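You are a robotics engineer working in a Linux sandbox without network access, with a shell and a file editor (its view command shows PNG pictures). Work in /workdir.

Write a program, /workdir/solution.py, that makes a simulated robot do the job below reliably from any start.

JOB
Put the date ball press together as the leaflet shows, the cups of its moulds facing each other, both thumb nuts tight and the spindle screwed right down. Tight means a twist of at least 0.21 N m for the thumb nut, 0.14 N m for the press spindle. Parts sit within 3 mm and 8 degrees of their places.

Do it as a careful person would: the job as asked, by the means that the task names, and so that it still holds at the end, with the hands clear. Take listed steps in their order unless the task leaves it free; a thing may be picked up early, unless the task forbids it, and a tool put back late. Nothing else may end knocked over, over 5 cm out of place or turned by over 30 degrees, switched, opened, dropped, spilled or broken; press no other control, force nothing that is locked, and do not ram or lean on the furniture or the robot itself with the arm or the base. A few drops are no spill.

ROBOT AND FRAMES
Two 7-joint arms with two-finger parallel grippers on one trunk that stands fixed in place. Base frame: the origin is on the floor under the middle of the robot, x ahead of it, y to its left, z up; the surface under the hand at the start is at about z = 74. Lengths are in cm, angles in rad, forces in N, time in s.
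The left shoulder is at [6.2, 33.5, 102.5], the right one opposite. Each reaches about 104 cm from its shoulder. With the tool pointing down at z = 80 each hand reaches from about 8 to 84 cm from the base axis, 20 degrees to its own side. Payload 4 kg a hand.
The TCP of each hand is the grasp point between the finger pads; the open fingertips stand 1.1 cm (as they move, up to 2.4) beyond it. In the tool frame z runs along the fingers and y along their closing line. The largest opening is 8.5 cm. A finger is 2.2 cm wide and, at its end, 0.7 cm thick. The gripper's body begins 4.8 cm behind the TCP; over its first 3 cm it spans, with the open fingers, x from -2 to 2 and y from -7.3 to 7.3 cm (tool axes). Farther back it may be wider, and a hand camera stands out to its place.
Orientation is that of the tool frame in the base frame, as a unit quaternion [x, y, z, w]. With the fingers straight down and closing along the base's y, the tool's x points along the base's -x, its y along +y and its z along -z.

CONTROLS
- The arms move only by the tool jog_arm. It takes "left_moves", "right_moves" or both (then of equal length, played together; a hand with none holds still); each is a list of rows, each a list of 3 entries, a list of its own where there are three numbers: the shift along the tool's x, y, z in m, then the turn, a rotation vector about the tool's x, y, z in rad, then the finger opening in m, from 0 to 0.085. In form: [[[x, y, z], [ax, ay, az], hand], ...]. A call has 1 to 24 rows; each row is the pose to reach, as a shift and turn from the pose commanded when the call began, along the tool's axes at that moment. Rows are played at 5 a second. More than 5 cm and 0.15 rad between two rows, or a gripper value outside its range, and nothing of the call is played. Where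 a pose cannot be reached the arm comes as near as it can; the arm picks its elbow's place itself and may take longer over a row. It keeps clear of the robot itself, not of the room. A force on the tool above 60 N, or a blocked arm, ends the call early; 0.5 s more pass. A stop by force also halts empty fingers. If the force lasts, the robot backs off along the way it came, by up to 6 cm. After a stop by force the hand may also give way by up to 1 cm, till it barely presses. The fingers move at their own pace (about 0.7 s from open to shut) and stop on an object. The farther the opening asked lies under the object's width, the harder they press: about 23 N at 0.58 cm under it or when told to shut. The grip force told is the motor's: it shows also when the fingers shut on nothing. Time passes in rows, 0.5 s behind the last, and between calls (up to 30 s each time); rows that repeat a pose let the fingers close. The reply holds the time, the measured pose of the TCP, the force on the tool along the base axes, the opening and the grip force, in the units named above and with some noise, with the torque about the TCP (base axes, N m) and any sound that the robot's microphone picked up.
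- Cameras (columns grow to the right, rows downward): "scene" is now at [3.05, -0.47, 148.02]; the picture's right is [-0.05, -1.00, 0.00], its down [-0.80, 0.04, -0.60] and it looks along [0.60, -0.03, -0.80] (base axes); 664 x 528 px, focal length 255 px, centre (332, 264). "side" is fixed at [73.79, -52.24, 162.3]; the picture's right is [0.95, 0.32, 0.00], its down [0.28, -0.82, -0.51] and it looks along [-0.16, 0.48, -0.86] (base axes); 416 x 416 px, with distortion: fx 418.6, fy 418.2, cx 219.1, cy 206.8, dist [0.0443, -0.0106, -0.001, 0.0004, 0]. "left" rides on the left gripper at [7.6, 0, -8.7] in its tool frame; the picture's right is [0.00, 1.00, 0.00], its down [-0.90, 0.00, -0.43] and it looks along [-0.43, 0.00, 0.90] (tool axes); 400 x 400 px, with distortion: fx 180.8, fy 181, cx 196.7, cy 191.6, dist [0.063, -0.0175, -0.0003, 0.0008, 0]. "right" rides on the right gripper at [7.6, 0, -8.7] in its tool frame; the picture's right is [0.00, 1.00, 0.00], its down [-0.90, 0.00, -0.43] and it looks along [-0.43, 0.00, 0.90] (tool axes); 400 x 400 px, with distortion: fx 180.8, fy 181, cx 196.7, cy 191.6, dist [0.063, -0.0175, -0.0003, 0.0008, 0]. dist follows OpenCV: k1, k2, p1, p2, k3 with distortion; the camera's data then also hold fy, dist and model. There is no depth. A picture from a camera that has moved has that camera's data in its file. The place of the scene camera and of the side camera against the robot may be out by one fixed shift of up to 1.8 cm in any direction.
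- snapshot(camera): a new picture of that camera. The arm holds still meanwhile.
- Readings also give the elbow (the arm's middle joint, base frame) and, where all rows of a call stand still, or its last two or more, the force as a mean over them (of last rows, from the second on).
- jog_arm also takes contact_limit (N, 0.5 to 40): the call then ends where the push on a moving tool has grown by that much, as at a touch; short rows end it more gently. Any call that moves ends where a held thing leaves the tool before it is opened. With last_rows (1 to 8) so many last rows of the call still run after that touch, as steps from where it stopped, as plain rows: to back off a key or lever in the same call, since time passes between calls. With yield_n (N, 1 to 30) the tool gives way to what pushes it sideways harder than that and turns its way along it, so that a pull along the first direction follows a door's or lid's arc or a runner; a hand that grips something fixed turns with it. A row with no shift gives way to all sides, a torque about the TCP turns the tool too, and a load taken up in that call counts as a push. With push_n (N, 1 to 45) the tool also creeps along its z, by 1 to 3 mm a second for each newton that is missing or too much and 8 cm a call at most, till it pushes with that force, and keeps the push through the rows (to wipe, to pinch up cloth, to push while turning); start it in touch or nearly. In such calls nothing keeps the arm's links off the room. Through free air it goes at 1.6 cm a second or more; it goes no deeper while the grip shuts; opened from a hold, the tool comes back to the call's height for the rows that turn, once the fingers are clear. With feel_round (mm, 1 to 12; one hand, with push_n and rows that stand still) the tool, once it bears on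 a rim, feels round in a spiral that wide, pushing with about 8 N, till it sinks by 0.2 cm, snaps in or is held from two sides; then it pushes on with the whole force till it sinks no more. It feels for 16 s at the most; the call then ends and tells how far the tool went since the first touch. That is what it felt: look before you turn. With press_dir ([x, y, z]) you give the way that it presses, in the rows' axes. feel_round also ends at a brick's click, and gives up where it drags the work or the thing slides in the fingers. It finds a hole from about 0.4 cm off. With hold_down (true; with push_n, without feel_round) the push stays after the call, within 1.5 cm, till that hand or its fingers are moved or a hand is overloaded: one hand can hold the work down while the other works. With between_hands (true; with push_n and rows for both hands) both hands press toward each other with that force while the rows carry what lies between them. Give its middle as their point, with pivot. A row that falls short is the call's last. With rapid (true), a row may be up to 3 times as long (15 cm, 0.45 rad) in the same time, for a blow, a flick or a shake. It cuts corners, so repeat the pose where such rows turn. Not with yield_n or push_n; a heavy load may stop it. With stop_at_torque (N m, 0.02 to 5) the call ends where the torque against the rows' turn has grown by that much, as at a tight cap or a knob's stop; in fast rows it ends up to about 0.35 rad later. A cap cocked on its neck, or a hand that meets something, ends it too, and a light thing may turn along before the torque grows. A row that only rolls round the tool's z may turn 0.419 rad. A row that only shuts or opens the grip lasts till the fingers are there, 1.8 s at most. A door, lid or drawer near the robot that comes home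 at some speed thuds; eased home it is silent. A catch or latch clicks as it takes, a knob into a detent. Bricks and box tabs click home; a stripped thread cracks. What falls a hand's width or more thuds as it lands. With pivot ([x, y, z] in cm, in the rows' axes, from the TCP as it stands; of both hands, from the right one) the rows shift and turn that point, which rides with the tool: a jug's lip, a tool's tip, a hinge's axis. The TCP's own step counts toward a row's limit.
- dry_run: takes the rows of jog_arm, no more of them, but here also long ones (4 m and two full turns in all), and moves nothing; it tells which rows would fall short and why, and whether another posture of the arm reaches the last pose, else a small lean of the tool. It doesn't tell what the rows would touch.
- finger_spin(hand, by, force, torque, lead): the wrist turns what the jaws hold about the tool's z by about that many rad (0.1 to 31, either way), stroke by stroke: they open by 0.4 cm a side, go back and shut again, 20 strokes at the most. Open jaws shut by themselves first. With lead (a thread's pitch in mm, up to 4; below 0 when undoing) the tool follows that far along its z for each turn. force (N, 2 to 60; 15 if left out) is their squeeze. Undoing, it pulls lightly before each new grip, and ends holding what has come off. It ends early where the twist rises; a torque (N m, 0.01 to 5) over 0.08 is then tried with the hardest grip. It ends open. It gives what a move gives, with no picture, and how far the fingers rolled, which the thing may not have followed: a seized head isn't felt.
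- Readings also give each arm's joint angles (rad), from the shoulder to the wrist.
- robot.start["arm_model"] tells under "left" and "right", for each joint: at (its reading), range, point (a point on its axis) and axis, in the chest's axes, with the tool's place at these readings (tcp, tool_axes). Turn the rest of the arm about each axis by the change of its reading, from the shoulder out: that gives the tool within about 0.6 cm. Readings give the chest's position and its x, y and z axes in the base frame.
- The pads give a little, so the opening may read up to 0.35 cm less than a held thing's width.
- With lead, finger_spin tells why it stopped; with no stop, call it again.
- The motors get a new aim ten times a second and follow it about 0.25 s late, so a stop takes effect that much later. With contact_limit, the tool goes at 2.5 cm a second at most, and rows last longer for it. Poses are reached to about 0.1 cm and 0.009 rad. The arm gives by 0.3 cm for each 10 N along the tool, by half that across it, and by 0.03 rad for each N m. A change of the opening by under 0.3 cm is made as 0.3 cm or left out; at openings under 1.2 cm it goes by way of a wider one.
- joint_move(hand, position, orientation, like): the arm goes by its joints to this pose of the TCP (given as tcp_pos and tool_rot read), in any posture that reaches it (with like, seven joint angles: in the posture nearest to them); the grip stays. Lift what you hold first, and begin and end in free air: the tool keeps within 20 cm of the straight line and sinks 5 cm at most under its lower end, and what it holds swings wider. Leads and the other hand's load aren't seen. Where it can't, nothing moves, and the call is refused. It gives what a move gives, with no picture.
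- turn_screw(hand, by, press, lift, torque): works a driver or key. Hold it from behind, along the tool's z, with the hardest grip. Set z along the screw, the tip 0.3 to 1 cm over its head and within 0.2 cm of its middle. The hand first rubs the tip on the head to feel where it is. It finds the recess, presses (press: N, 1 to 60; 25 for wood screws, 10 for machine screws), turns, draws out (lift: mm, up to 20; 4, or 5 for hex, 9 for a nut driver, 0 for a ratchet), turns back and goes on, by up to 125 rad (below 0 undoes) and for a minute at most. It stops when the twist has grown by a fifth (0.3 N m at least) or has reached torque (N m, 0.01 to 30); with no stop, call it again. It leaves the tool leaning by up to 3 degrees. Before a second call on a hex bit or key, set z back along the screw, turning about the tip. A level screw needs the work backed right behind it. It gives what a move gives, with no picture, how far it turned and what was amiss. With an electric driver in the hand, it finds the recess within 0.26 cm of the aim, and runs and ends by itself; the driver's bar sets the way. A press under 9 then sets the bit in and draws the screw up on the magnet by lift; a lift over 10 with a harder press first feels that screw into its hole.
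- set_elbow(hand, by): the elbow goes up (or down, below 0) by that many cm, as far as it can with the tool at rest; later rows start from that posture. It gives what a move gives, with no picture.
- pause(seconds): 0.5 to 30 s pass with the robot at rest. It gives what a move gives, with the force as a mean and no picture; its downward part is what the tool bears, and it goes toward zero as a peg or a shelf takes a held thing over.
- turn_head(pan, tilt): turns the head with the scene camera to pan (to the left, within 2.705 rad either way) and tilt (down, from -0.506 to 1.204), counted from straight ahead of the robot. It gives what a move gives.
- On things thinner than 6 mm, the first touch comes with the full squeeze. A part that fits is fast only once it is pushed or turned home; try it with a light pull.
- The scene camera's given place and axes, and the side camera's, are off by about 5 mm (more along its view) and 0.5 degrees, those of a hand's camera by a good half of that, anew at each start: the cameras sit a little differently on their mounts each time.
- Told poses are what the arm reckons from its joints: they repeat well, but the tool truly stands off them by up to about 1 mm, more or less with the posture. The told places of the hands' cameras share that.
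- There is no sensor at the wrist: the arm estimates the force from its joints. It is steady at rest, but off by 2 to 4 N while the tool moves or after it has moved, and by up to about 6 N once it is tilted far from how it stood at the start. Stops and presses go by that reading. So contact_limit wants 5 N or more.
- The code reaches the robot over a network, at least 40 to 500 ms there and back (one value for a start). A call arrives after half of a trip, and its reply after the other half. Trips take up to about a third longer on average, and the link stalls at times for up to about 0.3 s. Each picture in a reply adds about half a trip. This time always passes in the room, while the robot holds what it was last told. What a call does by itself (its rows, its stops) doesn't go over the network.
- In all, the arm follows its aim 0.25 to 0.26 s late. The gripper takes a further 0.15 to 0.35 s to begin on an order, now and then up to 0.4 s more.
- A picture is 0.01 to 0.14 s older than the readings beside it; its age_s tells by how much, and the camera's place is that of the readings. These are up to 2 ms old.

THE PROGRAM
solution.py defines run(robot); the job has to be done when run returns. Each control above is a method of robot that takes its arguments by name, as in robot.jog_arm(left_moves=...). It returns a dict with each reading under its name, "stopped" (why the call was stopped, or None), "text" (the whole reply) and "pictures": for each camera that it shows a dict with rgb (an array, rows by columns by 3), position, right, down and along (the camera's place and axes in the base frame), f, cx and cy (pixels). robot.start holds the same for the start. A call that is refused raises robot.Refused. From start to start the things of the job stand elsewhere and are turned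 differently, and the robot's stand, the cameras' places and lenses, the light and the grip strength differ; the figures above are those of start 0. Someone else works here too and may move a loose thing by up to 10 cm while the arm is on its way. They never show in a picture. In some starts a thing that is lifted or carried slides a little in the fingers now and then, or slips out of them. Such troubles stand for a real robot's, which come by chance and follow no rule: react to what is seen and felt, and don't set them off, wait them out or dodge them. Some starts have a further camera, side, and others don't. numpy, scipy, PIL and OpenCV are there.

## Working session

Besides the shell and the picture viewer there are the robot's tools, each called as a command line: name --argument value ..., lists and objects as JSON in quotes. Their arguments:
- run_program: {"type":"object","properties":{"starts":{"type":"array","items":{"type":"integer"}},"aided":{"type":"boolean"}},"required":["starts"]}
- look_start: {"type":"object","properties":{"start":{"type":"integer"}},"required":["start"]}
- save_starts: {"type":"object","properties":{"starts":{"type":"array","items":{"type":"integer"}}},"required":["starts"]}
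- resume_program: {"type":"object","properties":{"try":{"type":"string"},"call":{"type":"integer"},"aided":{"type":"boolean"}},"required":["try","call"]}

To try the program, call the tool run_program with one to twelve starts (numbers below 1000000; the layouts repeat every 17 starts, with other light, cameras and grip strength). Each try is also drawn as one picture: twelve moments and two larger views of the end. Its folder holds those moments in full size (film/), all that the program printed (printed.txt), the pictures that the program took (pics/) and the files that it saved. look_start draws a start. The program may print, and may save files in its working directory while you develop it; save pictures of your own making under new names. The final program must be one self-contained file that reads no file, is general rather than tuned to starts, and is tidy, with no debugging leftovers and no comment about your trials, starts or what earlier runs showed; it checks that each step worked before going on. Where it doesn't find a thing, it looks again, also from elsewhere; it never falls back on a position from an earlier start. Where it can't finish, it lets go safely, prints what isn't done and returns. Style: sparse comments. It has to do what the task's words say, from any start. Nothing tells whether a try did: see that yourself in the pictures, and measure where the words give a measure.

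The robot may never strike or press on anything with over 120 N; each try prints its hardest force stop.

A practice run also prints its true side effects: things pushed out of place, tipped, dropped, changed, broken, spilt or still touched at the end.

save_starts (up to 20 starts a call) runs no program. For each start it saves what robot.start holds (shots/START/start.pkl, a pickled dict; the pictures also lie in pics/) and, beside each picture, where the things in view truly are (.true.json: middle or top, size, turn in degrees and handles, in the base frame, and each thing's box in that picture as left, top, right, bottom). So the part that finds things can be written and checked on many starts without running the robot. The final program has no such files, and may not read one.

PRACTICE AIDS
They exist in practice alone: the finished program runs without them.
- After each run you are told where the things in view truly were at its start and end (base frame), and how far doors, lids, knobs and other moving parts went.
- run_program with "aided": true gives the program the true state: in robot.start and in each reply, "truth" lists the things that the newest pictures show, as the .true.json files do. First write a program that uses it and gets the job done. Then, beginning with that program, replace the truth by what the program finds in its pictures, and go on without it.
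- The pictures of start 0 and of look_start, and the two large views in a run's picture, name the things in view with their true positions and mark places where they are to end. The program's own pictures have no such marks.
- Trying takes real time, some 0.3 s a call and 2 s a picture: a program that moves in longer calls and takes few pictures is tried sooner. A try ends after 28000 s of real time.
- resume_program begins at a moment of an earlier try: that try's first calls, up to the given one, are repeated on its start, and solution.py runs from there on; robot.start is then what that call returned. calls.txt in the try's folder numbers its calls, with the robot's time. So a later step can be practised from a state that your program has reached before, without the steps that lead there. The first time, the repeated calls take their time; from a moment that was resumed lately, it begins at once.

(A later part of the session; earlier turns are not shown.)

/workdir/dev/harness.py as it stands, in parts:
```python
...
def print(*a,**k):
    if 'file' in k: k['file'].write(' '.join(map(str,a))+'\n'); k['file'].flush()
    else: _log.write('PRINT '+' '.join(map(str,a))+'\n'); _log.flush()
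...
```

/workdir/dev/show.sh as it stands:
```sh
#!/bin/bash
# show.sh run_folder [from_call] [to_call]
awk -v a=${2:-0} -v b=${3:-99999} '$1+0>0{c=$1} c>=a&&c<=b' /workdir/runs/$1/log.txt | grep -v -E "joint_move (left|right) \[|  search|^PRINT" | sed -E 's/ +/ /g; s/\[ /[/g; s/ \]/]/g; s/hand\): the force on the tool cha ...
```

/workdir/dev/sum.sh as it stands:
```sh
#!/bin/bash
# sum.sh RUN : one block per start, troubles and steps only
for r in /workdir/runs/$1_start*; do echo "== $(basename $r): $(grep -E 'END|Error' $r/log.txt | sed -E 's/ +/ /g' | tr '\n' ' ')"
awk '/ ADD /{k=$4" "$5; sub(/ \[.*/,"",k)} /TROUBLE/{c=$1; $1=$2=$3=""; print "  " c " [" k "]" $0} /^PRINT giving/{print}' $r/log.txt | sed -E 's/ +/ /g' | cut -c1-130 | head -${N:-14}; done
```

run_program --starts '[51,52,53,54,55,56,57,58,59,60,61,62]' --aided true

```text
start 51: the program ran to its end; ended at 1352 s after 423 calls; force stops 0; side effects: none; picture: runs/028_start51/film.png
truly, at the start (base frame, cm): press base middle [61.5, -7.7, 80.1], turned 156.0 degrees; lower mould middle [48.8, 25.6, 75.8], turned -47.0 degrees; upper mould middle [66.0, 25.4, 76.2], turned -92.0 degrees; bridge bar middle [74.2, 31.4, 76.1], turned -106.0 degrees; coil spring middle [57.8, -24.3, 76.2], turned -5.0 degrees; coil spring middle [71.7, -38.3, 76.2], turned -29.0 degrees; thumb nut middle [72.1, -23.5, 75.7], turned -24.0 degrees; thumb nut middle [67.3, -34.9, 75.7], turned 83.0 degrees; press spindle middle [60.0, -29.3, 78.3], turned 83.0 degrees; mould board middle [65.7, 25.4, 74.5], turned -92.0 degrees; peg board middle [67.4, -30.3, 75.6], turned -97.0 degrees
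truly, at the end (base frame, cm): press base middle [47.0, -2.9, 80.1], turned 160.0 degrees; lower mould middle [47.1, -2.9, 76.9], turned -19.0 degrees; upper mould middle [47.1, -2.9, 81.6], turned -20.0 degrees; bridge bar middle [47.0, -2.9, 84.9], turned -20.0 degrees; coil spring middle [39.8, -0.2, 79.2], turned -4.0 degrees; coil spring middle [54.4, -5.6, 79.2], turned -35.0 degrees; thumb nut middle [54.4, -5.6, 85.9], turned -86.0 degrees; thumb nut middle [39.7, -0.2, 85.9], turned 59.0 degrees; press spindle middle [47.0, -2.9, 86.3], turned 68.0 degrees; peg board middle [67.4, -30.3, 75.6], turned -97.0 degrees; mould board middle [65.7, 25.4, 74.5], turned -92.0 degrees

start 52: the program ran to its end; ended at 1386 s after 586 calls; force stops 0; side effects: none; picture: runs/028_start52/film.png
truly, at the start (base frame, cm): press base middle [67.8, 4.9, 80.1], turned -177.0 degrees; lower mould middle [47.9, 33.8, 75.9], turned 180.0 degrees; upper mould middle [63.3, 33.4, 76.2], turned 79.0 degrees; bridge bar middle [76.7, 36.2, 75.9], turned -126.0 degrees; coil spring middle [73.5, -24.5, 76.2], turned 29.0 degrees; coil spring middle [78.7, -19.9, 74.9], turned 88.0 degrees; thumb nut middle [67.3, -14.5, 75.7], turned 63.0 degrees; thumb nut middle [62.7, -19.4, 75.7], turned -114.0 degrees; press spindle middle [54.0, -15.1, 77.5], turned 140.0 degrees; peg board middle [63.9, -17.9, 75.6], turned -92.0 degrees; mould board middle [62.5, 31.5, 74.5], turned -93.0 degrees
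truly, at the end (base frame, cm): press base middle [50.8, 0.9, 80.1], turned 172.0 degrees; lower mould middle [50.7, 0.9, 76.9], turned 172.0 degrees; upper mould middle [50.7, 0.8, 81.6], turned -8.0 degrees; bridge bar middle [43.2, 30.9, 76.0], turned 135.0 degrees; coil spring middle [58.5, -0.2, 79.2], turned 29.0 degrees; coil spring middle [43.0, 1.9, 79.2], turned 19.0 degrees; thumb nut middle [67.3, -14.5, 75.7], turned 63.0 degrees; thumb nut middle [41.1, 40.3, 74.7], turned -7.0 degrees; press spindle middle [54.0, -15.1, 77.5], turned 140.0 degrees; mould board middle [62.5, 31.5, 74.5], turned -93.0 degrees

start 53: the program ran to its end; ended at 1433 s after 444 calls; force stops 0; side effects: none; picture: runs/028_start53/film.png
truly, at the start (base frame, cm): press base middle [68.0, 1.9, 80.1], turned -140.0 degrees; lower mould middle [45.8, 29.4, 75.6], turned -113.0 degrees; upper mould middle [63.7, 28.4, 76.2], turned -89.0 degrees; bridge bar middle [57.8, 26.6, 76.1], turned 96.0 degrees; coil spring middle [72.0, -14.7, 75.2], turned -41.0 degrees; coil spring middle [69.4, -27.4, 76.2], turned 42.0 degrees; thumb nut middle [67.8, -20.2, 75.7], turned 121.0 degrees; thumb nut middle [64.2, -25.7, 75.7], turned -74.0 degrees; press spindle middle [57.7, -23.1, 78.3], turned 85.0 degrees; peg board middle [65.2, -23.7, 75.6], turned -95.0 degrees; mould board middle [63.4, 28.4, 74.5], turned -89.0 degrees
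truly, at the end (base frame, cm): press base middle [48.5, 0.1, 80.1], turned -179.0 degrees; lower mould middle [48.4, 0.0, 76.9], turned -179.0 degrees; upper mould middle [48.5, 0.1, 81.6], turned 1.0 degrees; bridge bar middle [48.5, 0.1, 84.9], turned -179.0 degrees; coil spring middle [40.6, 0.0, 79.2], turned -66.0 degrees; coil spring middle [56.3, 0.2, 79.2], turned 54.0 degrees; thumb nut middle [40.7, 0.0, 85.9], turned 105.0 degrees; thumb nut middle [56.3, 0.2, 85.9], turned -127.0 degrees; press spindle middle [48.5, 0.1, 86.3], turned 93.0 degrees; mould board middle [63.4, 28.4, 74.5], turned -89.0 degrees; peg board middle [65.2, -23.7, 75.6], turned -95.0 degrees

start 54: the program ran to its end; ended at 1489 s after 443 calls; force stops 0; side effects: none; picture: runs/028_start54/film.png
truly, at the start (base frame, cm): press base middle [60.0, 0.2, 80.1], turned 111.0 degrees; lower mould middle [42.2, 24.8, 75.8], turned 156.0 degrees; upper mould middle [59.6, 25.9, 76.2], turned -88.0 degrees; bridge bar middle [73.8, 34.3, 75.8], turned -120.0 degrees; coil spring middle [74.1, -20.7, 74.9], turned 90.0 degrees; coil spring middle [66.4, -33.4, 75.2], turned -107.0 degrees; thumb nut middle [63.2, -14.7, 75.3], turned -101.0 degrees; thumb nut middle [56.2, -25.6, 75.7], turned 167.0 degrees; press spindle middle [48.3, -22.7, 77.5], turned -10.0 degrees; peg board middle [59.5, -24.0, 75.6], turned -90.0 degrees; mould board middle [59.3, 25.9, 74.5], turned -88.0 degrees; leaflet middle [88.4, 0.2, 87.3], turned -89.0 degrees
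truly, at the end (base frame, cm): press base middle [47.3, 0.6, 80.1], turned 158.0 degrees; lower mould middle [47.3, 0.6, 76.9], turned 158.0 degrees; upper mould middle [47.3, 0.6, 81.6], turned -22.0 degrees; bridge bar middle [47.3, 0.6, 84.9], turned 158.0 degrees; coil spring middle [54.5, -2.3, 79.2], turned -40.0 degrees; coil spring middle [40.1, 3.5, 79.2], turned -97.0 degrees; thumb nut middle [54.6, -2.3, 85.9], turned -111.0 degrees; thumb nut middle [40.1, 3.5, 85.9], turned 121.0 degrees; press spindle middle [47.3, 0.6, 86.3], turned -42.0 degrees; mould board middle [59.3, 25.9, 74.5], turned -88.0 degrees; peg board middle [59.5, -24.0, 75.6], turned -90.0 degrees

start 55: the program ran to its end; ended at 1516 s after 462 calls; force stops 0; side effects: none; picture: runs/028_start55/film.png
truly, at the start (base frame, cm): press base middle [62.6, -4.9, 80.1], turned 74.0 degrees; lower mould middle [50.0, 25.0, 75.8], turned -9.0 degrees; upper mould middle [66.2, 24.4, 76.2], turned -98.0 degrees; bridge bar middle [78.5, 16.0, 75.8], turned -94.0 degrees; coil spring middle [50.6, -25.6, 75.2], turned 0.0 degrees; coil spring middle [75.8, -32.0, 76.2], turned 70.0 degrees; thumb nut middle [60.5, -23.3, 75.7], turned 24.0 degrees; thumb nut middle [64.7, -38.5, 74.9], turned 13.0 degrees; press spindle middle [57.0, -29.0, 78.3], turned 90.0 degrees; mould board middle [65.9, 24.4, 74.5], turned -98.0 degrees; peg board middle [64.5, -29.0, 75.6], turned -90.0 degrees
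truly, at the end (base frame, cm): press base middle [48.0, 0.1, 80.1], turned 4.0 degrees; lower mould middle [48.0, 0.1, 76.9], turned 4.0 degrees; upper mould middle [48.0, 0.1, 81.6], turned -176.0 degrees; bridge bar middle [48.1, 0.1, 84.9], turned -176.0 degrees; coil spring middle [55.8, 0.6, 79.2], turned 8.0 degrees; coil spring middle [40.3, -0.5, 79.2], turned 66.0 degrees; thumb nut middle [55.8, 0.6, 85.9], turned -31.0 degrees; thumb nut middle [40.3, -0.4, 85.9], turned -7.0 degrees; press spindle middle [48.1, 0.1, 86.3], turned 61.0 degrees; peg board middle [64.5, -29.0, 75.6], turned -90.0 degrees; mould board middle [65.9, 24.4, 74.5], turned -98.0 degrees

start 56: the program ran to its end; ended at 1416 s after 442 calls; force stops 0; side effects: none; picture: runs/028_start56/film.png
truly, at the start (base frame, cm): press base middle [67.1, 5.4, 80.1], turned 15.0 degrees; lower mould middle [56.2, 34.6, 76.1], turned -107.0 degrees; upper mould middle [64.6, 32.0, 76.2], turned -107.0 degrees; bridge bar middle [76.3, 37.1, 76.1], turned 100.0 degrees; coil spring middle [60.1, -7.4, 76.2], turned 155.0 degrees; coil spring middle [49.2, -15.8, 74.9], turned 90.0 degrees; thumb nut middle [62.6, -11.8, 75.7], turned 73.0 degrees; thumb nut middle [65.0, -18.5, 75.7], turned 90.0 degrees; press spindle middle [57.0, -14.0, 78.3], turned 90.0 degrees; mould board middle [64.3, 32.1, 74.5], turned -107.0 degrees; peg board middle [64.5, -14.0, 75.6], turned -90.0 degrees
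truly, at the end (base frame, cm): press base middle [48.0, 8.2, 80.1], turned -14.0 degrees; lower mould middle [48.0, 8.2, 76.9], turned 165.0 degrees; upper mould middle [47.9, 8.2, 81.6], turned -15.0 degrees; bridge bar middle [48.0, 8.1, 84.9], turned 165.0 degrees; coil spring middle [55.6, 6.3, 79.2], turned 149.0 degrees; coil spring middle [40.4, 10.1, 79.2], turned 82.0 degrees; thumb nut middle [40.4, 10.1, 85.9], turned 59.0 degrees; thumb nut middle [55.5, 6.2, 85.9], turned 69.0 degrees; press spindle middle [48.0, 8.1, 86.3], turned 68.0 degrees; mould board middle [64.3, 32.1, 74.5], turned -107.0 degrees

start 57: the program ran to its end; ended at 1630 s after 504 calls; force stops 0; side effects: none; picture: runs/028_start57/film.png
truly, at the start (base frame, cm): press base middle [58.9, 0.3, 80.1], turned 169.0 degrees; lower mould middle [47.3, 24.3, 76.1], turned 118.0 degrees; upper mould middle [59.5, 25.6, 76.2], turned -88.0 degrees; bridge bar middle [72.8, 31.9, 76.0], turned 130.0 degrees; coil spring middle [61.3, -17.8, 76.2], turned -23.0 degrees; coil spring middle [74.0, -23.2, 74.9], turned -83.0 degrees; thumb nut middle [52.1, -21.1, 75.7], turned -159.0 degrees; thumb nut middle [62.9, -25.7, 75.7], turned 174.0 degrees; press spindle middle [45.4, -25.7, 76.5], turned -118.0 degrees; peg board middle [59.4, -25.4, 75.6], turned -81.0 degrees; mould board middle [59.2, 25.6, 74.5], turned -88.0 degrees
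truly, at the end (base frame, cm): press base middle [48.7, 0.6, 80.1], turned -178.0 degrees; lower mould middle [48.6, 0.6, 76.9], turned -179.0 degrees; upper mould middle [48.7, 0.6, 81.6], turned 2.0 degrees; bridge bar middle [48.7, 0.5, 84.9], turned -178.0 degrees; coil spring middle [40.9, 0.3, 79.2], turned -23.0 degrees; coil spring middle [56.5, 0.8, 79.2], turned -149.0 degrees; thumb nut middle [56.5, 0.8, 85.9], turned -179.0 degrees; thumb nut middle [40.9, 0.4, 85.9], turned 174.0 degrees; press spindle middle [48.7, 0.5, 86.3], turned -37.0 degrees; mould board middle [59.2, 25.6, 74.5], turned -88.0 degrees; peg board middle [59.4, -25.4, 75.6], turned -81.0 degrees

start 58: the program ran to its end; ended at 1470 s after 424 calls; force stops 0; side effects: none; picture: runs/028_start58/film.png
truly, at the start (base frame, cm): press base middle [69.4, 9.0, 80.1], turned -176.0 degrees; lower mould middle [49.2, 30.2, 75.9], turned 166.0 degrees; upper mould middle [63.9, 29.4, 76.2], turned -88.0 degrees; bridge bar middle [70.9, 36.0, 76.1], turned -78.0 degrees; coil spring middle [74.7, -26.5, 75.2], turned -168.0 degrees; coil spring middle [70.3, -18.1, 76.2], turned -142.0 degrees; thumb nut middle [65.5, -13.3, 75.7], turned 95.0 degrees; thumb nut middle [66.1, -27.2, 74.9], turned -153.0 degrees; press spindle middle [54.6, -20.2, 77.5], turned 60.0 degrees; peg board middle [63.8, -17.8, 75.6], turned -85.0 degrees; mould board middle [63.6, 29.4, 74.5], turned -88.0 degrees
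truly, at the end (base frame, cm): press base middle [47.9, 2.8, 80.1], turned -161.0 degrees; lower mould middle [47.9, 2.7, 76.9], turned -161.0 degrees; upper mould middle [48.0, 2.8, 81.6], turned -161.0 degrees; bridge bar middle [47.9, 2.8, 84.9], turned -161.0 degrees; coil spring middle [40.6, 0.2, 79.2], turned -153.0 degrees; coil spring middle [55.2, 5.4, 79.2], turned -139.0 degrees; thumb nut middle [55.3, 5.4, 85.9], turned 65.0 degrees; thumb nut middle [40.5, 0.3, 85.9], turned -176.0 degrees; press spindle middle [47.9, 2.8, 86.3], turned -47.0 degrees; mould board middle [63.6, 29.4, 74.5], turned -88.0 degrees

start 59: the program ran to its end; ended at 1465 s after 430 calls; force stops 0; side effects: none; picture: runs/028_start59/film.png
truly, at the start (base frame, cm): press base middle [56.7, 10.7, 80.1], turned -56.0 degrees; lower mould middle [45.4, 44.3, 75.8], turned 15.0 degrees; upper mould middle [61.5, 40.1, 76.2], turned -101.0 degrees; bridge bar middle [72.4, 48.1, 76.1], turned -82.0 degrees; coil spring middle [63.7, -15.3, 76.2], turned -14.0 degrees; coil spring middle [72.3, -17.5, 76.2], turned 26.0 degrees; thumb nut middle [58.6, -11.2, 75.7], turned 164.0 degrees; thumb nut middle [63.1, -20.3, 75.7], turned 62.0 degrees; press spindle middle [48.4, -15.4, 77.5], turned -146.0 degrees; mould board middle [61.2, 40.1, 74.5], turned -101.0 degrees; peg board middle [59.5, -12.9, 75.6], turned -81.0 degrees; leaflet middle [88.6, 9.7, 87.3], turned -89.0 degrees
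truly, at the end (base frame, cm): press base middle [48.1, 5.1, 80.1], turned -7.0 degrees; lower mould middle [48.1, 5.0, 76.9], turned -7.0 degrees; upper mould middle [48.1, 5.0, 81.6], turned 173.0 degrees; bridge bar middle [48.0, 5.0, 84.9], turned -7.0 degrees; coil spring middle [40.3, 6.1, 79.2], turned -27.0 degrees; coil spring middle [55.9, 4.1, 79.2], turned 18.0 degrees; thumb nut middle [40.3, 6.0, 85.9], turned 157.0 degrees; thumb nut middle [55.8, 4.2, 85.9], turned 12.0 degrees; press spindle middle [48.0, 5.0, 86.3], turned 141.0 degrees; mould board middle [61.2, 40.1, 74.5], turned -101.0 degrees

start 60: the program ran to its end; ended at 1479 s after 477 calls; force stops 0; side effects: none; picture: runs/028_start60/film.png
truly, at the start (base frame, cm): press base middle [69.3, 5.2, 80.1], turned 91.0 degrees; lower mould middle [50.1, 33.3, 75.9], turned -140.0 degrees; upper mould middle [65.3, 34.6, 76.2], turned -78.0 degrees; bridge bar middle [73.4, 36.3, 76.1], turned -78.0 degrees; coil spring middle [76.3, -18.1, 76.2], turned -24.0 degrees; coil spring middle [60.6, -14.8, 76.2], turned 137.0 degrees; thumb nut middle [68.1, -15.1, 75.7], turned 74.0 degrees; thumb nut middle [65.7, -24.2, 75.7], turned -25.0 degrees; press spindle middle [54.7, -18.7, 77.4], turned 34.0 degrees; peg board middle [64.1, -17.5, 75.6], turned -89.0 degrees; mould board middle [65.1, 34.6, 74.5], turned -78.0 degrees
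truly, at the end (base frame, cm): press base middle [48.2, 9.7, 80.1], turned 168.0 degrees; lower mould middle [48.2, 9.7, 76.9], turned 168.0 degrees; upper mould middle [48.2, 9.7, 81.6], turned -12.0 degrees; bridge bar middle [48.2, 9.7, 84.9], turned -13.0 degrees; coil spring middle [55.8, 8.1, 79.2], turned -15.0 degrees; coil spring middle [40.6, 11.4, 79.2], turned 144.0 degrees; thumb nut middle [55.8, 8.1, 85.9], turned 46.0 degrees; thumb nut middle [40.6, 11.4, 85.9], turned -40.0 degrees; press spindle middle [48.2, 9.7, 86.3], turned 1.0 degrees; mould board middle [65.1, 34.6, 74.5], turned -78.0 degrees

start 61: the program ran to its end; ended at 1511 s after 436 calls; force stops 0; side effects: none; picture: runs/028_start61/film.png
truly, at the start (base frame, cm): press base middle [62.5, -0.5, 80.1], turned -99.0 degrees; lower mould middle [42.9, 28.1, 75.8], turned -17.0 degrees; upper mould middle [60.5, 28.9, 76.2], turned -94.0 degrees; bridge bar middle [74.3, 20.0, 75.5], turned 80.0 degrees; coil spring middle [44.5, -24.2, 74.9], turned -89.0 degrees; coil spring middle [66.9, -24.8, 76.2], turned 84.0 degrees; thumb nut middle [62.4, -19.4, 75.7], turned 5.0 degrees; thumb nut middle [61.3, -33.8, 74.9], turned 76.0 degrees; press spindle middle [59.3, -23.7, 77.5], turned 40.0 degrees; peg board middle [59.5, -24.3, 75.6], turned -89.0 degrees; mould board middle [60.2, 29.0, 74.5], turned -94.0 degrees; leaflet middle [88.7, -1.6, 87.3], turned -92.0 degrees
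truly, at the end (base frame, cm): press base middle [47.5, 2.1, 80.1], turned -165.0 degrees; lower mould middle [47.6, 2.0, 76.9], turned 15.0 degrees; upper mould middle [47.6, 2.1, 81.6], turned -164.0 degrees; bridge bar middle [47.6, 2.1, 84.9], turned 16.0 degrees; coil spring middle [55.1, 4.1, 79.2], turned -126.0 degrees; coil spring middle [39.9, 0.0, 79.2], turned 73.0 degrees; thumb nut middle [40.0, 0.0, 85.9], turned -13.0 degrees; thumb nut middle [55.0, 4.1, 85.9], turned 44.0 degrees; press spindle middle [47.6, 2.1, 86.3], turned -20.0 degrees; mould board middle [60.2, 29.0, 74.5], turned -94.0 degrees; peg board middle [59.5, -24.3, 75.6], turned -89.0 degrees

start 62: the program ran to its end; ended at 1485 s after 464 calls; force stops 0; side effects: none; picture: runs/028_start62/film.png
truly, at the start (base frame, cm): press base middle [63.1, 2.3, 80.1], turned -151.0 degrees; lower mould middle [44.2, 28.9, 75.6], turned 93.0 degrees; upper mould middle [60.2, 28.6, 76.2], turned -82.0 degrees; bridge bar middle [72.1, 29.4, 76.1], turned -115.0 degrees; coil spring middle [73.3, -24.9, 75.2], turned -128.0 degrees; coil spring middle [68.5, -34.8, 74.9], turned 171.0 degrees; thumb nut middle [64.7, -17.5, 75.7], turned 180.0 degrees; thumb nut middle [63.5, -26.0, 75.7], turned 56.0 degrees; press spindle middle [46.2, -20.8, 77.5], turned 82.0 degrees; mould board middle [59.9, 28.6, 74.5], turned -82.0 degrees; peg board middle [60.0, -22.4, 75.6], turned -99.0 degrees
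truly, at the end (base frame, cm): press base middle [47.8, 0.7, 80.1], turned -174.0 degrees; lower mould middle [47.9, 0.7, 76.9], turned 5.0 degrees; upper mould middle [47.9, 0.7, 81.6], turned 6.0 degrees; bridge bar middle [47.9, 0.6, 84.9], turned -174.0 degrees; coil spring middle [40.0, -0.1, 79.2], turned -119.0 degrees; coil spring middle [55.6, 1.4, 79.2], turned 70.0 degrees; thumb nut middle [40.1, -0.2, 85.9], turned 156.0 degrees; thumb nut middle [55.6, 1.5, 85.9], turned -5.0 degrees; press spindle middle [47.9, 0.6, 86.3], turned 121.0 degrees; mould board middle [59.9, 28.6, 74.5], turned -82.0 degrees; peg board middle [60.0, -22.4, 75.6], turned -99.0 degrees
```

```bash
cd /workdir; N=16 dev/sum.sh 028
```

```text
== 028_start51:  423 1351.8 END done 8 cpu 67 real 1770 
== 028_start52:  585 1385.9 END done 5 cpu 215 real 1447 
 300 [nut] the right arm was stopped: stopped in row 4 (right hand): the arm was blocked; the commanded pose is now the measured o
 301 [nut] the right arm was stopped: stopped in row 4 (right hand): the arm was blocked; the commanded pose is now the measured o
 302 [nut] the right arm was stopped: stopped in row 5 (right hand): the arm was blocked; the commanded pose is now the measured o
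 303 [nut] reach: the right arm fell short (q0.72)
 304 [nut] the nut slipped out of the fingers (q0.72)
 418 [nut] the nut has to be laid down for a better grasp (q0.33)
 419 [nut] the nut slipped out of the fingers (q0.33)
 451 [nut] the fingers had no room to take the nut (q0.30)
 467 [nut] the fingers had no room to take the nut (q0.29)
 484 [nut] the fingers had no room to take the nut (q0.28)
 514 [nut] reach: joint_move was refused: it found no way there; nothing moved (q0.07)
 525 [nut] the press is no longer where it was (q0.33)
 543 [nut] the press is no longer where it was (q0.33)
 578 [nut] the press is no longer where it was (q0.32)
PRINT giving up: the press is no longer where it was; not done: nut, nut, spindle
== 028_start53:  444 1432.5 END done 8 cpu 75 real 1899 
 103 [lower mould] the lower mould is no longer where it was (q0.05)
== 028_start54:  443 1488.6 END done 8 cpu 71 real 1892 
 103 [lower mould] the lower mould is no longer where it was (q0.10)
== 028_start55:  461 1516.3 END done 8 cpu 73 real 1904 
 102 [lower mould] the lower mould is no longer where it was (q0.12)
 258 [bar] the bar has to be laid down for a better grasp (q0.57)
 259 [bar] reach: joint_move was refused: it found no way there; nothing moved (q0.57)
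== 028_start56:  442 1415.9 END done 8 cpu 68 real 1929 
== 028_start57:  503 1630.2 END done 8 cpu 113 real 2027 
 294 [bar] the bar is no longer where it was (q0.05)
 456 [spindle] reach: joint_move was refused: it found no way there; nothing moved (q0.49)
== 028_start58:  424 1470.3 END done 8 cpu 72 real 1825 
== 028_start59:  430 1464.7 END done 8 cpu 67 real 1754 
== 028_start60:  477 1478.8 END done 8 cpu 74 real 1860 
 250 [bar] the bar has to be laid down for a better grasp (q0.76)
 332 [nut] the nut did not go on (q0.84)
== 028_start61:  436 1510.4 END done 8 cpu 74 real 1954 
 249 [bar] the bar has to be laid down for a better grasp (q0.29)
== 028_start62:  464 1485.4 END done 8 cpu 79 real 1804 
 142 [spring] the fingers closed to 0.0 cm on the spring (q0.60)
 297 [nut] the nut slipped out of the fingers (q0.74)
```

```bash
cd /workdir; W=190 dev/show.sh 028_start52 270 330; sed -n 295,306p runs/028_start52/calls.txt | cut -c1-200
```

```text
 271 545.0 press q0.60 base [48.4 3.26 80.12] err [-0.1 -0.04 0.02] t0/0 dyaw -0.6
 271 545.0 height 0.16 q0.67 bar [48.47 3.11 85.04] err [-0.13 -0.09 0.14] t1/0 dyaw -0.8
 271 545.0 ADD nut [7.8 0. 12.95] cpu 56 real 614
 276 555.5 examine right nut [62.64 -19.35 75.73] err [-0.06 0.05 0.03] t0/0
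 276 555.5 grasp right cost 0.00 direct w 2.7 open 4.3 lean 0 yaw 293 room [0.65 1.67]
 279 563.6 again q0.81 nut [62.61 -19.3 75.73] err [-0.09 0.1 0.03] t0/0
 284 573.8 took gap 2.81 force 21.7 [0.02 0. 1.84] pitch 0.0
 287 579.1 hold q0.79 [0.02 0. 1.84] pitch 0.0 nut [62.61 -19.22 93.78] err [-0.09 0.08 -0.02] t0/0
 287 579.1 mount
 287 579.1 way_in yaw 285 lean 0 short 0.0
 289 582.2 hold q0.81 [0.02 0. 1.84] pitch 0.0 nut [59.98 4.96 89.18] err [-0.02 0.06 -0.02] t0/0
 291 584.4 hold q0.76 [0.02 0. 1.84] pitch 0.0 nut [52.26 2.92 89.38] err [-0.04 0.12 -0.02] t0/0
 293 586.3 hold q0.80 [0.02 0. 1.84] pitch 0.0 nut [56.17 3.93 87.85] err [-0.03 0.03 -0.05] t0/0
 294 588.2 start_thread base [48.54 3.21 80.16] err [0.04 -0.09 0.06] t0/0 dyaw -0.4 off [0.04 0.03 1.14]
 295 590.9 jog_arm right [56.25 4.07 88.77] F [-0.5, 1.8, 0.3] gap 2.81 [] touch
 296 608.2 jog_arm right feel [56.24 4.14 88.35] F [-2.4, -2.6, 9.4] gap 2.77 ['the right tool went since the first touch: [-0.02, 0.07, -0.39]'] 
 300 616.4 jog_arm right [56.39 3.84 88.53] F [2.6, 2.0, -8.4] gap 2.74 [] stopped in row 4 (right hand): the arm was blocked
 300 616.4 TROUBLE the right arm was stopped: stopped in row 4 (right hand): the arm was blocked; the commanded pose is now the measured one (q0.72)
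 300 616.4 ADD nut [7.8 0. 12.95] cpu 60 real 715
 300 616.4 mount
 300 616.4 way_in yaw 286 lean 0 short 0.0
 301 618.6 jog_arm right [59.17 4.75 88.53] F [-3.6, -1.3, -4.8] gap 2.7 [] stopped in row 4 (right hand): the arm was blocked
 301 618.6 TROUBLE the right arm was stopped: stopped in row 4 (right hand): the arm was blocked; the commanded pose is now the measured one (q0.72)
 301 618.6 ADD nut [7.8 0. 12.95] cpu 60 real 722
 301 618.6 set_down
 302 621.2 jog_arm right [58.83 4.27 89.43] F [7.6, 3.7, -10.8] gap 2.74 [] stopped in row 5 (right hand): the arm was blocked
 302 621.2 TROUBLE the right arm was stopped: stopped in row 5 (right hand): the arm was blocked; the commanded pose is now the measured one (q0.72)
 302 621.2 ADD nut [7.8 0. 12.95] cpu 60 real 729
 302 621.2 set_down
 303 623.0 TROUBLE reach: the right arm fell short (q0.72)
 304 625.2 jog_arm right [54.43 1.34 106.24] F [0.1, 2.1, 0.6] gap 0.0 [] stopped in row 6 (right hand): the held thing left the tool
 304 625.2 TROUBLE the nut slipped out of the fingers (q0.72)
 304 625.2 ADD nut [7.8 0. 12.95] cpu 61 real 741
 317 649.8 examine None nut [54.29 1.25 74.81] err [-3.81 2.45 -11.89] t5/0
295 590.9 s jog_arm
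296 608.2 s jog_arm
297 611.3 s jog_arm
298 612.8 s jog_arm
299 614.4 s jog_arm
300 616.4 s jog_arm
301 618.6 s jog_arm
302 621.2 s jog_arm
303 623.0 s jog_arm
304 625.2 s jog_arm
305 629.2 s jog_arm
306 633.0 s jog_arm
```

View /workdir/runs/028_start52/film.png

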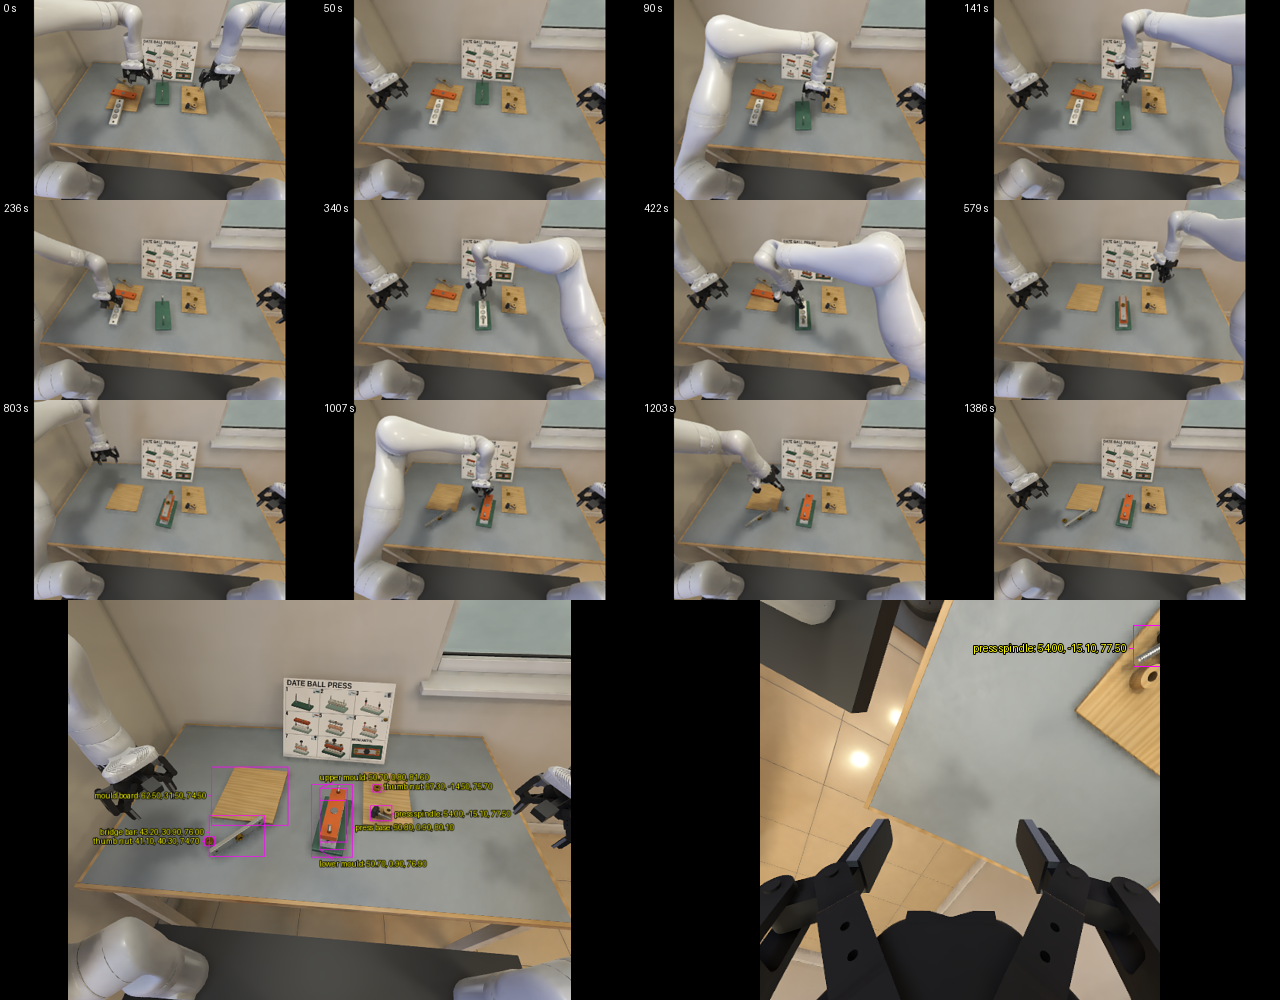

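```bash
cd /workdir; for s in 51 53 60 62; do echo "== $s"; grep -A5 "start_thread" runs/028_start$s/log.txt | grep -E "jog_arm|threaded" | sed -E 's/ +/ /g; s/\[ /[/g; s/ \]/]/g; s/stopped in row ([0-9]+).*as much as was asked/touch row \1/; s/the (left|right) tool went since the first touch//' | cut -c1-140; done; ls runs/028_start52 | head -30
```

```text
== 51
 290 535.8 jog_arm right [39.66 -0.15 88.77] F [0.7, 2.8, 1.0] gap 2.58 [] hand): the force on the tool changed by as much as was asked
 291 553.0 jog_arm right feel [39.65 -0.15 88.74] F [2.2, 3.6, 4.9] gap 2.58 [': [-0.01, 0.0, -0.03]'] 
 292 554.9 jog_arm right [39.65 -0.15 88.74] F [0.1, 1.3, -1.2] gap 2.58 [] hand): the force on the tool changed by as much as was asked
 293 556.1 threaded True [0.05 0.04 -0.09]
 341 814.5 jog_arm right [54.36 -5.52 88.83] F [-0.6, 2.1, 0.1] gap 2.81 [] hand): the force on the tool changed by as much as was asked
 342 831.7 jog_arm right feel [54.35 -5.52 88.81] F [-2.1, 2.6, 7.2] gap 2.81 [': [-0.01, 0.0, -0.02]'] 
 343 834.1 jog_arm right [54.34 -5.56 88.82] F [-0.2, 2.5, 0.5] gap 2.81 [] hand): the force on the tool changed by as much as was asked
 344 835.3 threaded True [0.11 -0.02 -0.05]
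 394 1099.4 jog_arm right [46.96 -2.87 91.] F [-0.6, 0.7, 1.3] gap 4.56 [] hand): the force on the tool changed by as much as was asked
 395 1116.6 jog_arm right feel [46.95 -2.87 91.] F [1.6, 0.4, 5.1] gap 4.56 [': [-0.01, 0.0, -0.01]'] 
 396 1118.9 jog_arm right [46.87 -2.84 91.02] F [0.9, 1.7, 0.0] gap 4.56 [] hand): the force on the tool changed by as much as was asked
 397 1120.1 threaded True [-0.02 0.05 -0.01]
== 53
 305 586.1 jog_arm right [56.43 0.05 89.02] F [1.3, 0.3, 2.6] gap 2.6 [] hand): the force on the tool changed by as much as was asked
 306 603.3 jog_arm right feel [56.38 0.02 88.72] F [0.5, 1.2, 8.4] gap 2.6 [': [-0.05, -0.04, -0.29]'] 
 307 606.6 jog_arm right [56.37 -0.03 88.72] F [0.8, 0.7, 1.5] gap 2.6 [] hand): the force on the tool changed by as much as was asked
 308 607.8 threaded True [-0.11 -0.05 -0.15]
 356 871.0 jog_arm right [40.96 0. 89.16] F [0.2, 0.2, 0.7] gap 2.6 [] hand): the force on the tool changed by as much as was asked
 357 888.2 jog_arm right feel [40.69 -0.05 88.76] F [2.9, -2.6, 9.2] gap 2.6 [': [-0.27, -0.05, -0.41]'] 
 358 890.5 jog_arm right [40.68 -0.05 88.76] F [5.4, 0.5, -1.1] gap 2.6 [] hand): the force on the tool changed by as much as was asked
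 359 891.7 threaded True [-0.25 -0.02 -0.12]
 408 1153.2 jog_arm right [48.56 0.07 90.95] F [1.9, 0.8, 0.7] gap 4.56 [] hand): the force on the tool changed by as much as was asked
 409 1170.4 jog_arm right feel [48.56 0.07 90.94] F [1.3, 1.7, 5.5] gap 4.56 [': [-0.01, 0.0, -0.01]'] 
 414 1179.5 jog_arm right [48.55 0.04 90.93] F [0.7, 0.1, 0.9] gap 4.56 [] hand): the force on the tool changed by as much as was asked
 415 1196.7 jog_arm right feel [48.53 0.05 90.88] F [-2.4, -6.6, 7.6] gap 4.56 [': [-0.02, 0.02, -0.04]'] 
 416 1199.1 jog_arm right [48.53 0.05 90.88] F [1.5, -0.8, 0.0] gap 4.56 [] hand): the force on the tool changed by as much as was asked
== 60
 315 564.8 jog_arm right [40.82 11.18 89.18] F [0.4, -1.9, 1.8] gap 2.8 [] hand): the force on the tool changed by as much as was asked
 316 581.9 jog_arm right feel [40.59 11.33 88.68] F [1.5, -4.1, 8.4] gap 2.8 [': [-0.22, 0.07, -0.52]'] 
 321 590.9 jog_arm right [40.64 11.36 88.79] F [-2.5, -1.0, -0.2] gap 2.8 [] hand): the force on the tool changed by as much as was asked
 322 602.0 jog_arm right feel [40.64 11.29 88.25] F [-1.3, 0.4, 1.3] gap 2.8 [': [-0.05, -0.09, -0.65]'] ht hand): it sank and bears again, 
 326 609.9 jog_arm right [40.63 11.31 88.25] F [-2.7, -1.1, -1.3] gap 2.8 [] hand): the force on the tool changed by as much as was asked
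 342 645.8 jog_arm right [40.71 11.29 88.18] F [0.1, -0.4, 0.9] gap 2.76 [] hand): the force on the tool changed by as much as was asked
 343 663.0 jog_arm right feel [40.52 11.61 87.66] F [1.5, -2.8, 8.1] gap 2.76 [': [-0.19, 0.32, -0.52]'] 
 344 665.3 jog_arm right [40.52 11.61 87.66] F [2.2, 0.6, 0.2] gap 2.76 [] hand): the force on the tool changed by as much as was asked
 345 666.5 threaded True [-0.18 0.3 -1.22]
 397 937.5 jog_arm right [55.85 7.99 88.81] F [0.2, 0.8, 1.6] gap 2.72 [] hand): the force on the tool changed by as much as was asked
 398 954.6 jog_arm right feel [55.89 7.96 88.46] F [-0.9, 0.2, 7.9] gap 2.65 [': [0.04, -0.05, -0.36]'] 
 399 957.3 jog_arm right [55.89 7.95 88.44] F [-0.9, 0.2, 0.5] gap 2.6 [] hand): the force on the tool changed by as much as was asked
 400 958.5 threaded True [0.04 -0.05 -0.33]
 447 1221.4 jog_arm right [49.16 8.6 92.23] F [-0.2, -0.2, 0.7] gap 4.56 [] hand): the force on the tool changed by as much as was asked
 448 1239.7 jog_arm right feel [49.11 8.54 90.46] F [-2.7, -0.9, 8.1] gap 4.56 [': [0.0, 0.01, -0.03]'] 
 449 1242.5 jog_arm right [49.03 8.55 90.53] F [-1.6, 1.2, 0.7] gap 4.56 [] hand): the force on the tool changed by as much as was asked
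 450 1243.6 threaded True [-0.09 -0.09 -0.01]
== 62
 326 653.0 jog_arm right [55.5 1.41 88.68] F [0.1, 2.0, 1.7] gap 2.71 [] hand): the force on the tool changed by as much as was asked
 327 670.3 jog_arm right feel [55.46 1.41 88.57] F [1.6, 3.5, 6.9] gap 2.69 [': [-0.01, -0.01, -0.08]'] 
 328 672.8 jog_arm right [55.45 1.4 88.57] F [2.2, 3.9, 0.6] gap 2.69 [] hand): the force on the tool changed by as much as was asked
 329 674.0 threaded True [0. -0.01 -0.21]
 379 943.6 jog_arm right [40.21 -0.25 89.17] F [0.5, 1.7, -0.8] gap 2.59 [] hand): the force on the tool changed by as much as was asked
 380 960.9 jog_arm right feel [40.05 -0.12 88.79] F [3.1, 2.3, 6.6] gap 2.59 [': [-0.17, 0.14, -0.38]'] 
 381 963.4 jog_arm right [40.05 -0.11 88.79] F [3.4, 3.8, -0.2] gap 2.59 [] hand): the force on the tool changed by as much as was asked
 382 964.7 threaded True [-0.08 0.15 -0.07]
 433 1237.5 jog_arm right [46.76 0.87 92.14] F [0.8, 1.4, 0.9] gap 4.51 [] hand): the force on the tool changed by as much as was asked
 434 1240.5 jog_arm right feel [46.75 0.91 90.31] F [0.1, 1.3, -0.5] gap 4.51 [': [0.03, -0.02, -1.7]'] ht hand): it sank and bears again, o
 435 1242.0 jog_arm right [46.76 0.92 90.31] F [-0.1, 1.8, -0.7] gap 4.51 [] hand): the force on the tool changed by as much as was asked
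 436 1243.3 threaded True [-0.04 0.09 -0.01]
calls.txt
film
film.png
log.txt
pics
printed.txt
solution.py
state_111.pkl
state_130.pkl
state_147.pkl
state_167.pkl
state_181.pkl
state_203.pkl
state_220.pkl
state_238.pkl
state_254.pkl
state_271.pkl
state_287.pkl
state_300.pkl
state_301.pkl
state_302.pkl
state_304.pkl
state_418.pkl
state_419.pkl
state_451.pkl
state_467.pkl
state_484.pkl
state_507.pkl
state_525.pkl
state_526.pkl
```

```bash
cd /workdir; W=170 dev/show.sh 028_start52 317 470 | grep -v "  hold q" | head -60; W=170 dev/show.sh 028_start60 314 345 | grep -v "  hold q"
```

```text
 317 649.8 examine None nut [54.29 1.25 74.81] err [-3.81 2.45 -11.89] t5/0
 335 714.5 examine None nut [64. 0.56 74.75] err [5.9 1.76 -11.95] t0/0
 345 739.1 examine None nut [59.94 -8.5 75.12] err [-7.36 6. -0.58] t54/0
 360 769.9 examine None nut [61.05 0.25 76.83] err [2.95 1.45 -9.87] t68/0
 374 794.4 examine None nut [61.54 0.94 77.2] err [3.44 2.14 -9.5] t90/0
 401 856.2 examine None nut [60.54 -9.17 76.4] err [-6.76 5.33 0.7] t90/0
 406 869.2 examine left nut [50.71 0.71 85.75] err [-7.79 0.91 -0.95] t180/0
 406 869.2 grasp left cost 16.35 RELAY w 2.7 open 4.3 lean 35 yaw 98 room [10.85 0.41]
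 406 869.2 grasp right cost 15.50 RELAY w 2.7 open 4.3 lean 55 yaw 278 room [10.38 0.67]
 409 893.1 again q0.34 nut [50.83 0.92 85.74] err [-7.67 1.12 -0.96] t180/0
 414 902.6 jog_arm left [50.77 1.76 87.67] F [0.1, 2.2, -0.7] gap 4.29 [] touch
 415 904.5 took gap 2.47 force 22.5 [-0.61 0. 2.41] pitch 145.3
 418 908.8 hold q0.33 [-0.61 0. 2.41] pitch 145.3 nut [50.77 1.06 93.8] err [-7.63 1.86 0.] t180/4
 418 908.8 TROUBLE the nut has to be laid down for a better grasp (q0.33)
 418 908.8 ADD nut [7.8 0. 12.95] cpu 137 real 1020
 418 908.8 set_down
 419 913.1 jog_arm left [41. 27.73 79.41] F [0.4, 1.7, 0.4] gap 0.0 [] stopped in row 15 (left hand): the held thing left the tool
 419 913.1 TROUBLE the nut slipped out of the fingers (q0.33)
 419 913.1 ADD nut [7.8 0. 12.95] cpu 137 real 1026
 428 928.5 examine None nut [41.99 29.45 75.47] err [-10.61 19.55 0.17] t95/90
 444 988.1 examine left nut [52.42 9.9 75.39] err [-0.18 0. 0.09] t90/90
 444 988.1 no grasp left
 444 988.1 no grasp right
 451 1029.0 TROUBLE the fingers had no room to take the nut (q0.30)
 451 1029.0 ADD nut [7.8 0. 12.95] cpu 167 real 1116
 460 1050.8 examine left nut [52.44 9.89 75.39] err [-0.16 -0.01 0.09] t90/90
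 460 1050.8 no grasp left
 460 1050.8 no grasp right
 467 1093.2 TROUBLE the fingers had no room to take the nut (q0.29)
 467 1093.2 ADD nut [7.8 0. 12.95] cpu 185 real 1165
 314 562.7 start_thread base [48.38 9.66 80.17] err [0.18 -0.04 0.07] t0/0 dyaw -0.1 off [0.07 -0.07 1.12]
 315 564.8 jog_arm right [40.82 11.18 89.18] F [0.4, -1.9, 1.8] gap 2.8 [] touch
 316 581.9 jog_arm right feel [40.59 11.33 88.68] F [1.5, -4.1, 8.4] gap 2.8 ['the right tool went since the first touch: [-0.22, 0.07, -0.52]'] 
 321 590.9 jog_arm right [40.64 11.36 88.79] F [-2.5, -1.0, -0.2] gap 2.8 [] touch
 322 602.0 jog_arm right feel [40.64 11.29 88.25] F [-1.3, 0.4, 1.3] gap 2.8 ['the right tool went since the first touch: [-0.05, -0.09, -0.65]'] ht hand): it sank and be
 326 609.9 jog_arm right [40.63 11.31 88.25] F [-2.7, -1.1, -1.3] gap 2.8 [] touch
 327 627.5 jog_arm right feel [40.48 11.67 87.83] F [0.2, -2.7, 11.6] gap 2.76 ['the right tool went since the first touch: [-0.17, 0.3, -0.38]'] 
 330 633.2 threaded False [-0.01 0.03 1.17]
 332 634.3 hold q0.84 [0.02 0. 1.9] pitch 0.4 nut [40.76 11.33 87.9] err [-0.04 0.23 -1.] t0/2
 332 634.3 TROUBLE the nut did not go on (q0.84)
 332 634.3 ADD nut [7.8 0. 12.95] cpu 66 real 736
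 332 634.3 mount
 332 634.3 way_in yaw 288 lean 0 short 0.0
 334 635.8 hold q0.80 [0.02 0. 1.9] pitch 0.4 nut [44.58 12.45 89.36] err [-0.12 0.25 -1.04] t0/2
 336 637.5 hold q0.84 [0.02 0. 1.9] pitch 0.4 nut [36.95 10.08 89.35] err [-0.05 0.28 -0.95] t0/3
 338 639.0 hold q0.84 [0.02 0. 1.9] pitch 0.4 nut [40.82 11.3 87.84] err [-0.08 0.2 -0.96] t0/2
 341 642.8 start_thread base [48.31 9.71 80.17] err [0.11 0.01 0.07] t0/0 dyaw -0.2 off [0.05 -0.01 1.2]
 342 645.8 jog_arm right [40.71 11.29 88.18] F [0.1, -0.4, 0.9] gap 2.76 [] touch
 343 663.0 jog_arm right feel [40.52 11.61 87.66] F [1.5, -2.8, 8.1] gap 2.76 ['the right tool went since the first touch: [-0.19, 0.32, -0.52]'] 
 344 665.3 jog_arm right [40.52 11.61 87.66] F [2.2, 0.6, 0.2] gap 2.76 [] touch
 345 666.5 threaded True [-0.18 0.3 -1.22]
```

```bash
cd /workdir; cp solution.py tmp/solution_028.py; cat > solution.py <<'EOF'
import numpy as np
from scipy.spatial.transform import Rotation
def run(robot):
    r=robot.start
    def show(r,tag): print(tag,r['time'],r['right_tcp_pos'],r['right_ft_force'],r['right_finger_gap'],r.get('stopped'),[(o['name'][:9],o['centre'],o['tilt']) for o in r.get('truth',[]) if o['name'] in('press base','thumb nut') and o['centre'][0]<60])
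    show(r,'start'); print(r.get('text'))
    R=Rotation.from_quat(r['right_tool_rot']).as_matrix()
    def jog(zs,**k): return robot.jog_arm(right_moves=[[(np.array([0,0,z])@R/100).tolist(),[0,0,0],0.0] for z in zs],**k)
    r=jog([.09*i for i in range(1,11)]+[.9,.9],contact_limit=6); show(r,'pull'); print(r['text'])
    r2=robot.snapshot(camera='right'); show({**r,**r2},'snap')
    r=robot.pause(seconds=1); show(r,'pause')
    for i in range(3):
        r=jog([.1,.2,.3,.3,.3],contact_limit=6); show(r,'more')
        r2=robot.snapshot(camera='right'); show({**r,**r2},'snap')
EOF
```

```text
(no output)
```

resume_program --try "028_start52" --call 296 --aided true

```text
start 52: the program ran to its end; ended at 620 s after 9 calls; force stops 0; side effects: press nut1 is still touched; picture: runs/029_start52/film.png
truly, at the start (base frame, cm): press base middle [67.8, 4.9, 80.1], turned -177.0 degrees; lower mould middle [47.9, 33.8, 75.9], turned 180.0 degrees; upper mould middle [63.3, 33.4, 76.2], turned 79.0 degrees; bridge bar middle [76.7, 36.2, 75.9], turned -126.0 degrees; coil spring middle [73.5, -24.5, 76.2], turned 29.0 degrees; coil spring middle [78.7, -19.9, 74.9], turned 88.0 degrees; thumb nut middle [67.3, -14.5, 75.7], turned 63.0 degrees; thumb nut middle [62.7, -19.4, 75.7], turned -114.0 degrees; press spindle middle [54.0, -15.1, 77.5], turned 140.0 degrees; peg board middle [63.9, -17.9, 75.6], turned -92.0 degrees; mould board middle [62.5, 31.5, 74.5], turned -93.0 degrees
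truly, at the end (base frame, cm): press base middle [48.5, 3.3, 80.1], turned -174.0 degrees; lower mould middle [48.6, 3.3, 76.9], turned -174.0 degrees; upper mould middle [48.6, 3.3, 81.6], turned 6.0 degrees; bridge bar middle [48.6, 3.3, 84.9], turned -174.0 degrees; coil spring middle [56.3, 4.1, 79.2], turned 44.0 degrees; coil spring middle [40.7, 2.4, 79.2], turned 33.0 degrees; thumb nut middle [67.3, -14.5, 75.7], turned 63.0 degrees; thumb nut middle [56.3, 4.2, 86.7], turned -130.0 degrees; press spindle middle [54.0, -15.1, 77.5], turned 140.0 degrees; peg board middle [63.9, -17.9, 75.6], turned -92.0 degrees; mould board middle [62.5, 31.5, 74.5], turned -93.0 degrees; leaflet middle [92.3, 2.0, 87.3], turned -92.0 degrees
 [0.0, 1.0, 0.0001], [-0.0003, -0.0001, 1.0]]
head pan, tilt: [0.084, 0.899]
pull 611.3 [56.24, 4.17, 88.37] [1.4, -1.6, -3.3] 2.77 None [('press bas', [48.5, 3.3, 80.1], 0), ('thumb nut', [56.3, 4.0, 86.7], 0)]
time: 611.3
left_tcp_pos: [35.96, 41.95, 102.16]
left_tool_rot: [-0.5, 0.866, 0.002, 0.0]
left_ft_force: [-0.2, 1.1, 0.9]
left_mean force: [-0.14, 1.12, 0.89]
left_moment: [-0.25, -0.05, -0.13]
left_finger_gap: 8.47
left_gripper_force: 0.1
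left_joint angles: [-0.054, 0.044, 0.25, 1.901, -0.007, 1.201, 2.4]
left_elbow: [7.91, 33.69, 144.51]
right_tcp_pos: [56.24, 4.17, 88.37]
right_tool_rot: [0.605, 0.796, -0.004, 0.002]
right_ft_force: [1.4, -1.6, -3.3]
right_mean force: [1.39, -1.58, -3.38]
right_moment: [0.14, 0.29, -0.11]
right_finger_gap: 2.77
right_gripper_force: 21.6
right_joint angles: [0.653, 0.89, 0.035, 0.991, -0.023, 1.265, 1.218]
right_elbow: [32.3, -13.59, 128.91]
right joints allow a turn about the tool's z of: [4.712, -2.094]
chest position: [0.01, 0.01, 102.48]
chest axes: [[1.0, 0.0, -0.0001], [0.0, 1.0, 0.0001], [0.0001, -0.0001, 1.0]]
head pan, tilt: [0.084, 0.899]
snap 611.3 [56.24, 4.17, 88.37] [1.4, -1.6, -3.3] 2.77 None [('press bas', [48.5, 3.3, 80.1], 0), ('thumb nut', [56.3, 4.0, 86.7], 0)]
pause 613.4 [56.24, 4.17, 88.37] [1.2, -1.5, -3.4] 2.77 None [('press bas', [48.5, 3.3, 80.1], 0), ('thumb nut', [56.3, 4.0, 86.7], 0)]
more 615.1 [56.24, 4.17, 88.38] [2.6, -1.2, -8.7] 2.77 None [('press bas', [48.5, 3.3, 80.1], 0), ('thumb nut', [56.3, 4.0, 86.7], 0)]
snap 615.1 [56.24, 4.17, 88.38] [2.6, -1.2, -8.7] 2.77 None [('press bas', [48.5, 3.3, 80.1], 0), ('thumb nut', [56.3, 4.0, 86.7], 0)]
more 617.2 [56.24, 4.29, 88.44] [1.8, 0.6, -4.6] 2.74 stopped in row 5 (right hand): the force on the tool changed by as much as was asked; the commanded pose now lies on the row's line, as far along as the tool got [('press bas', [48.5, 3.3, 80.1], 0), ('thumb nut', [56.3, 4.2, 86.7], 0)]
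snap 617.2 [56.24, 4.29, 88.44] [1.8, 0.6, -4.6] 2.74 None [('press bas', [48.5, 3.3, 80.1], 0), ('thumb nut', [56.3, 4.2, 86.7], 0)]
more 619.2 [56.24, 4.29, 88.44] [0.9, 1.1, -0.9] 2.74 stopped in row 5 (right hand): the force on the tool changed by as much as was asked; the commanded pose now lies on the row's line, as far along as the tool got [('press bas', [48.5, 3.3, 80.1], 0), ('thumb nut', [56.3, 4.2, 86.7], 0)]
snap 619.2 [56.24, 4.29, 88.44] [0.9, 1.1, -0.9] 2.74 None [('press bas', [48.5, 3.3, 80.1], 0), ('thumb nut', [56.3, 4.2, 86.7], 0)]
```

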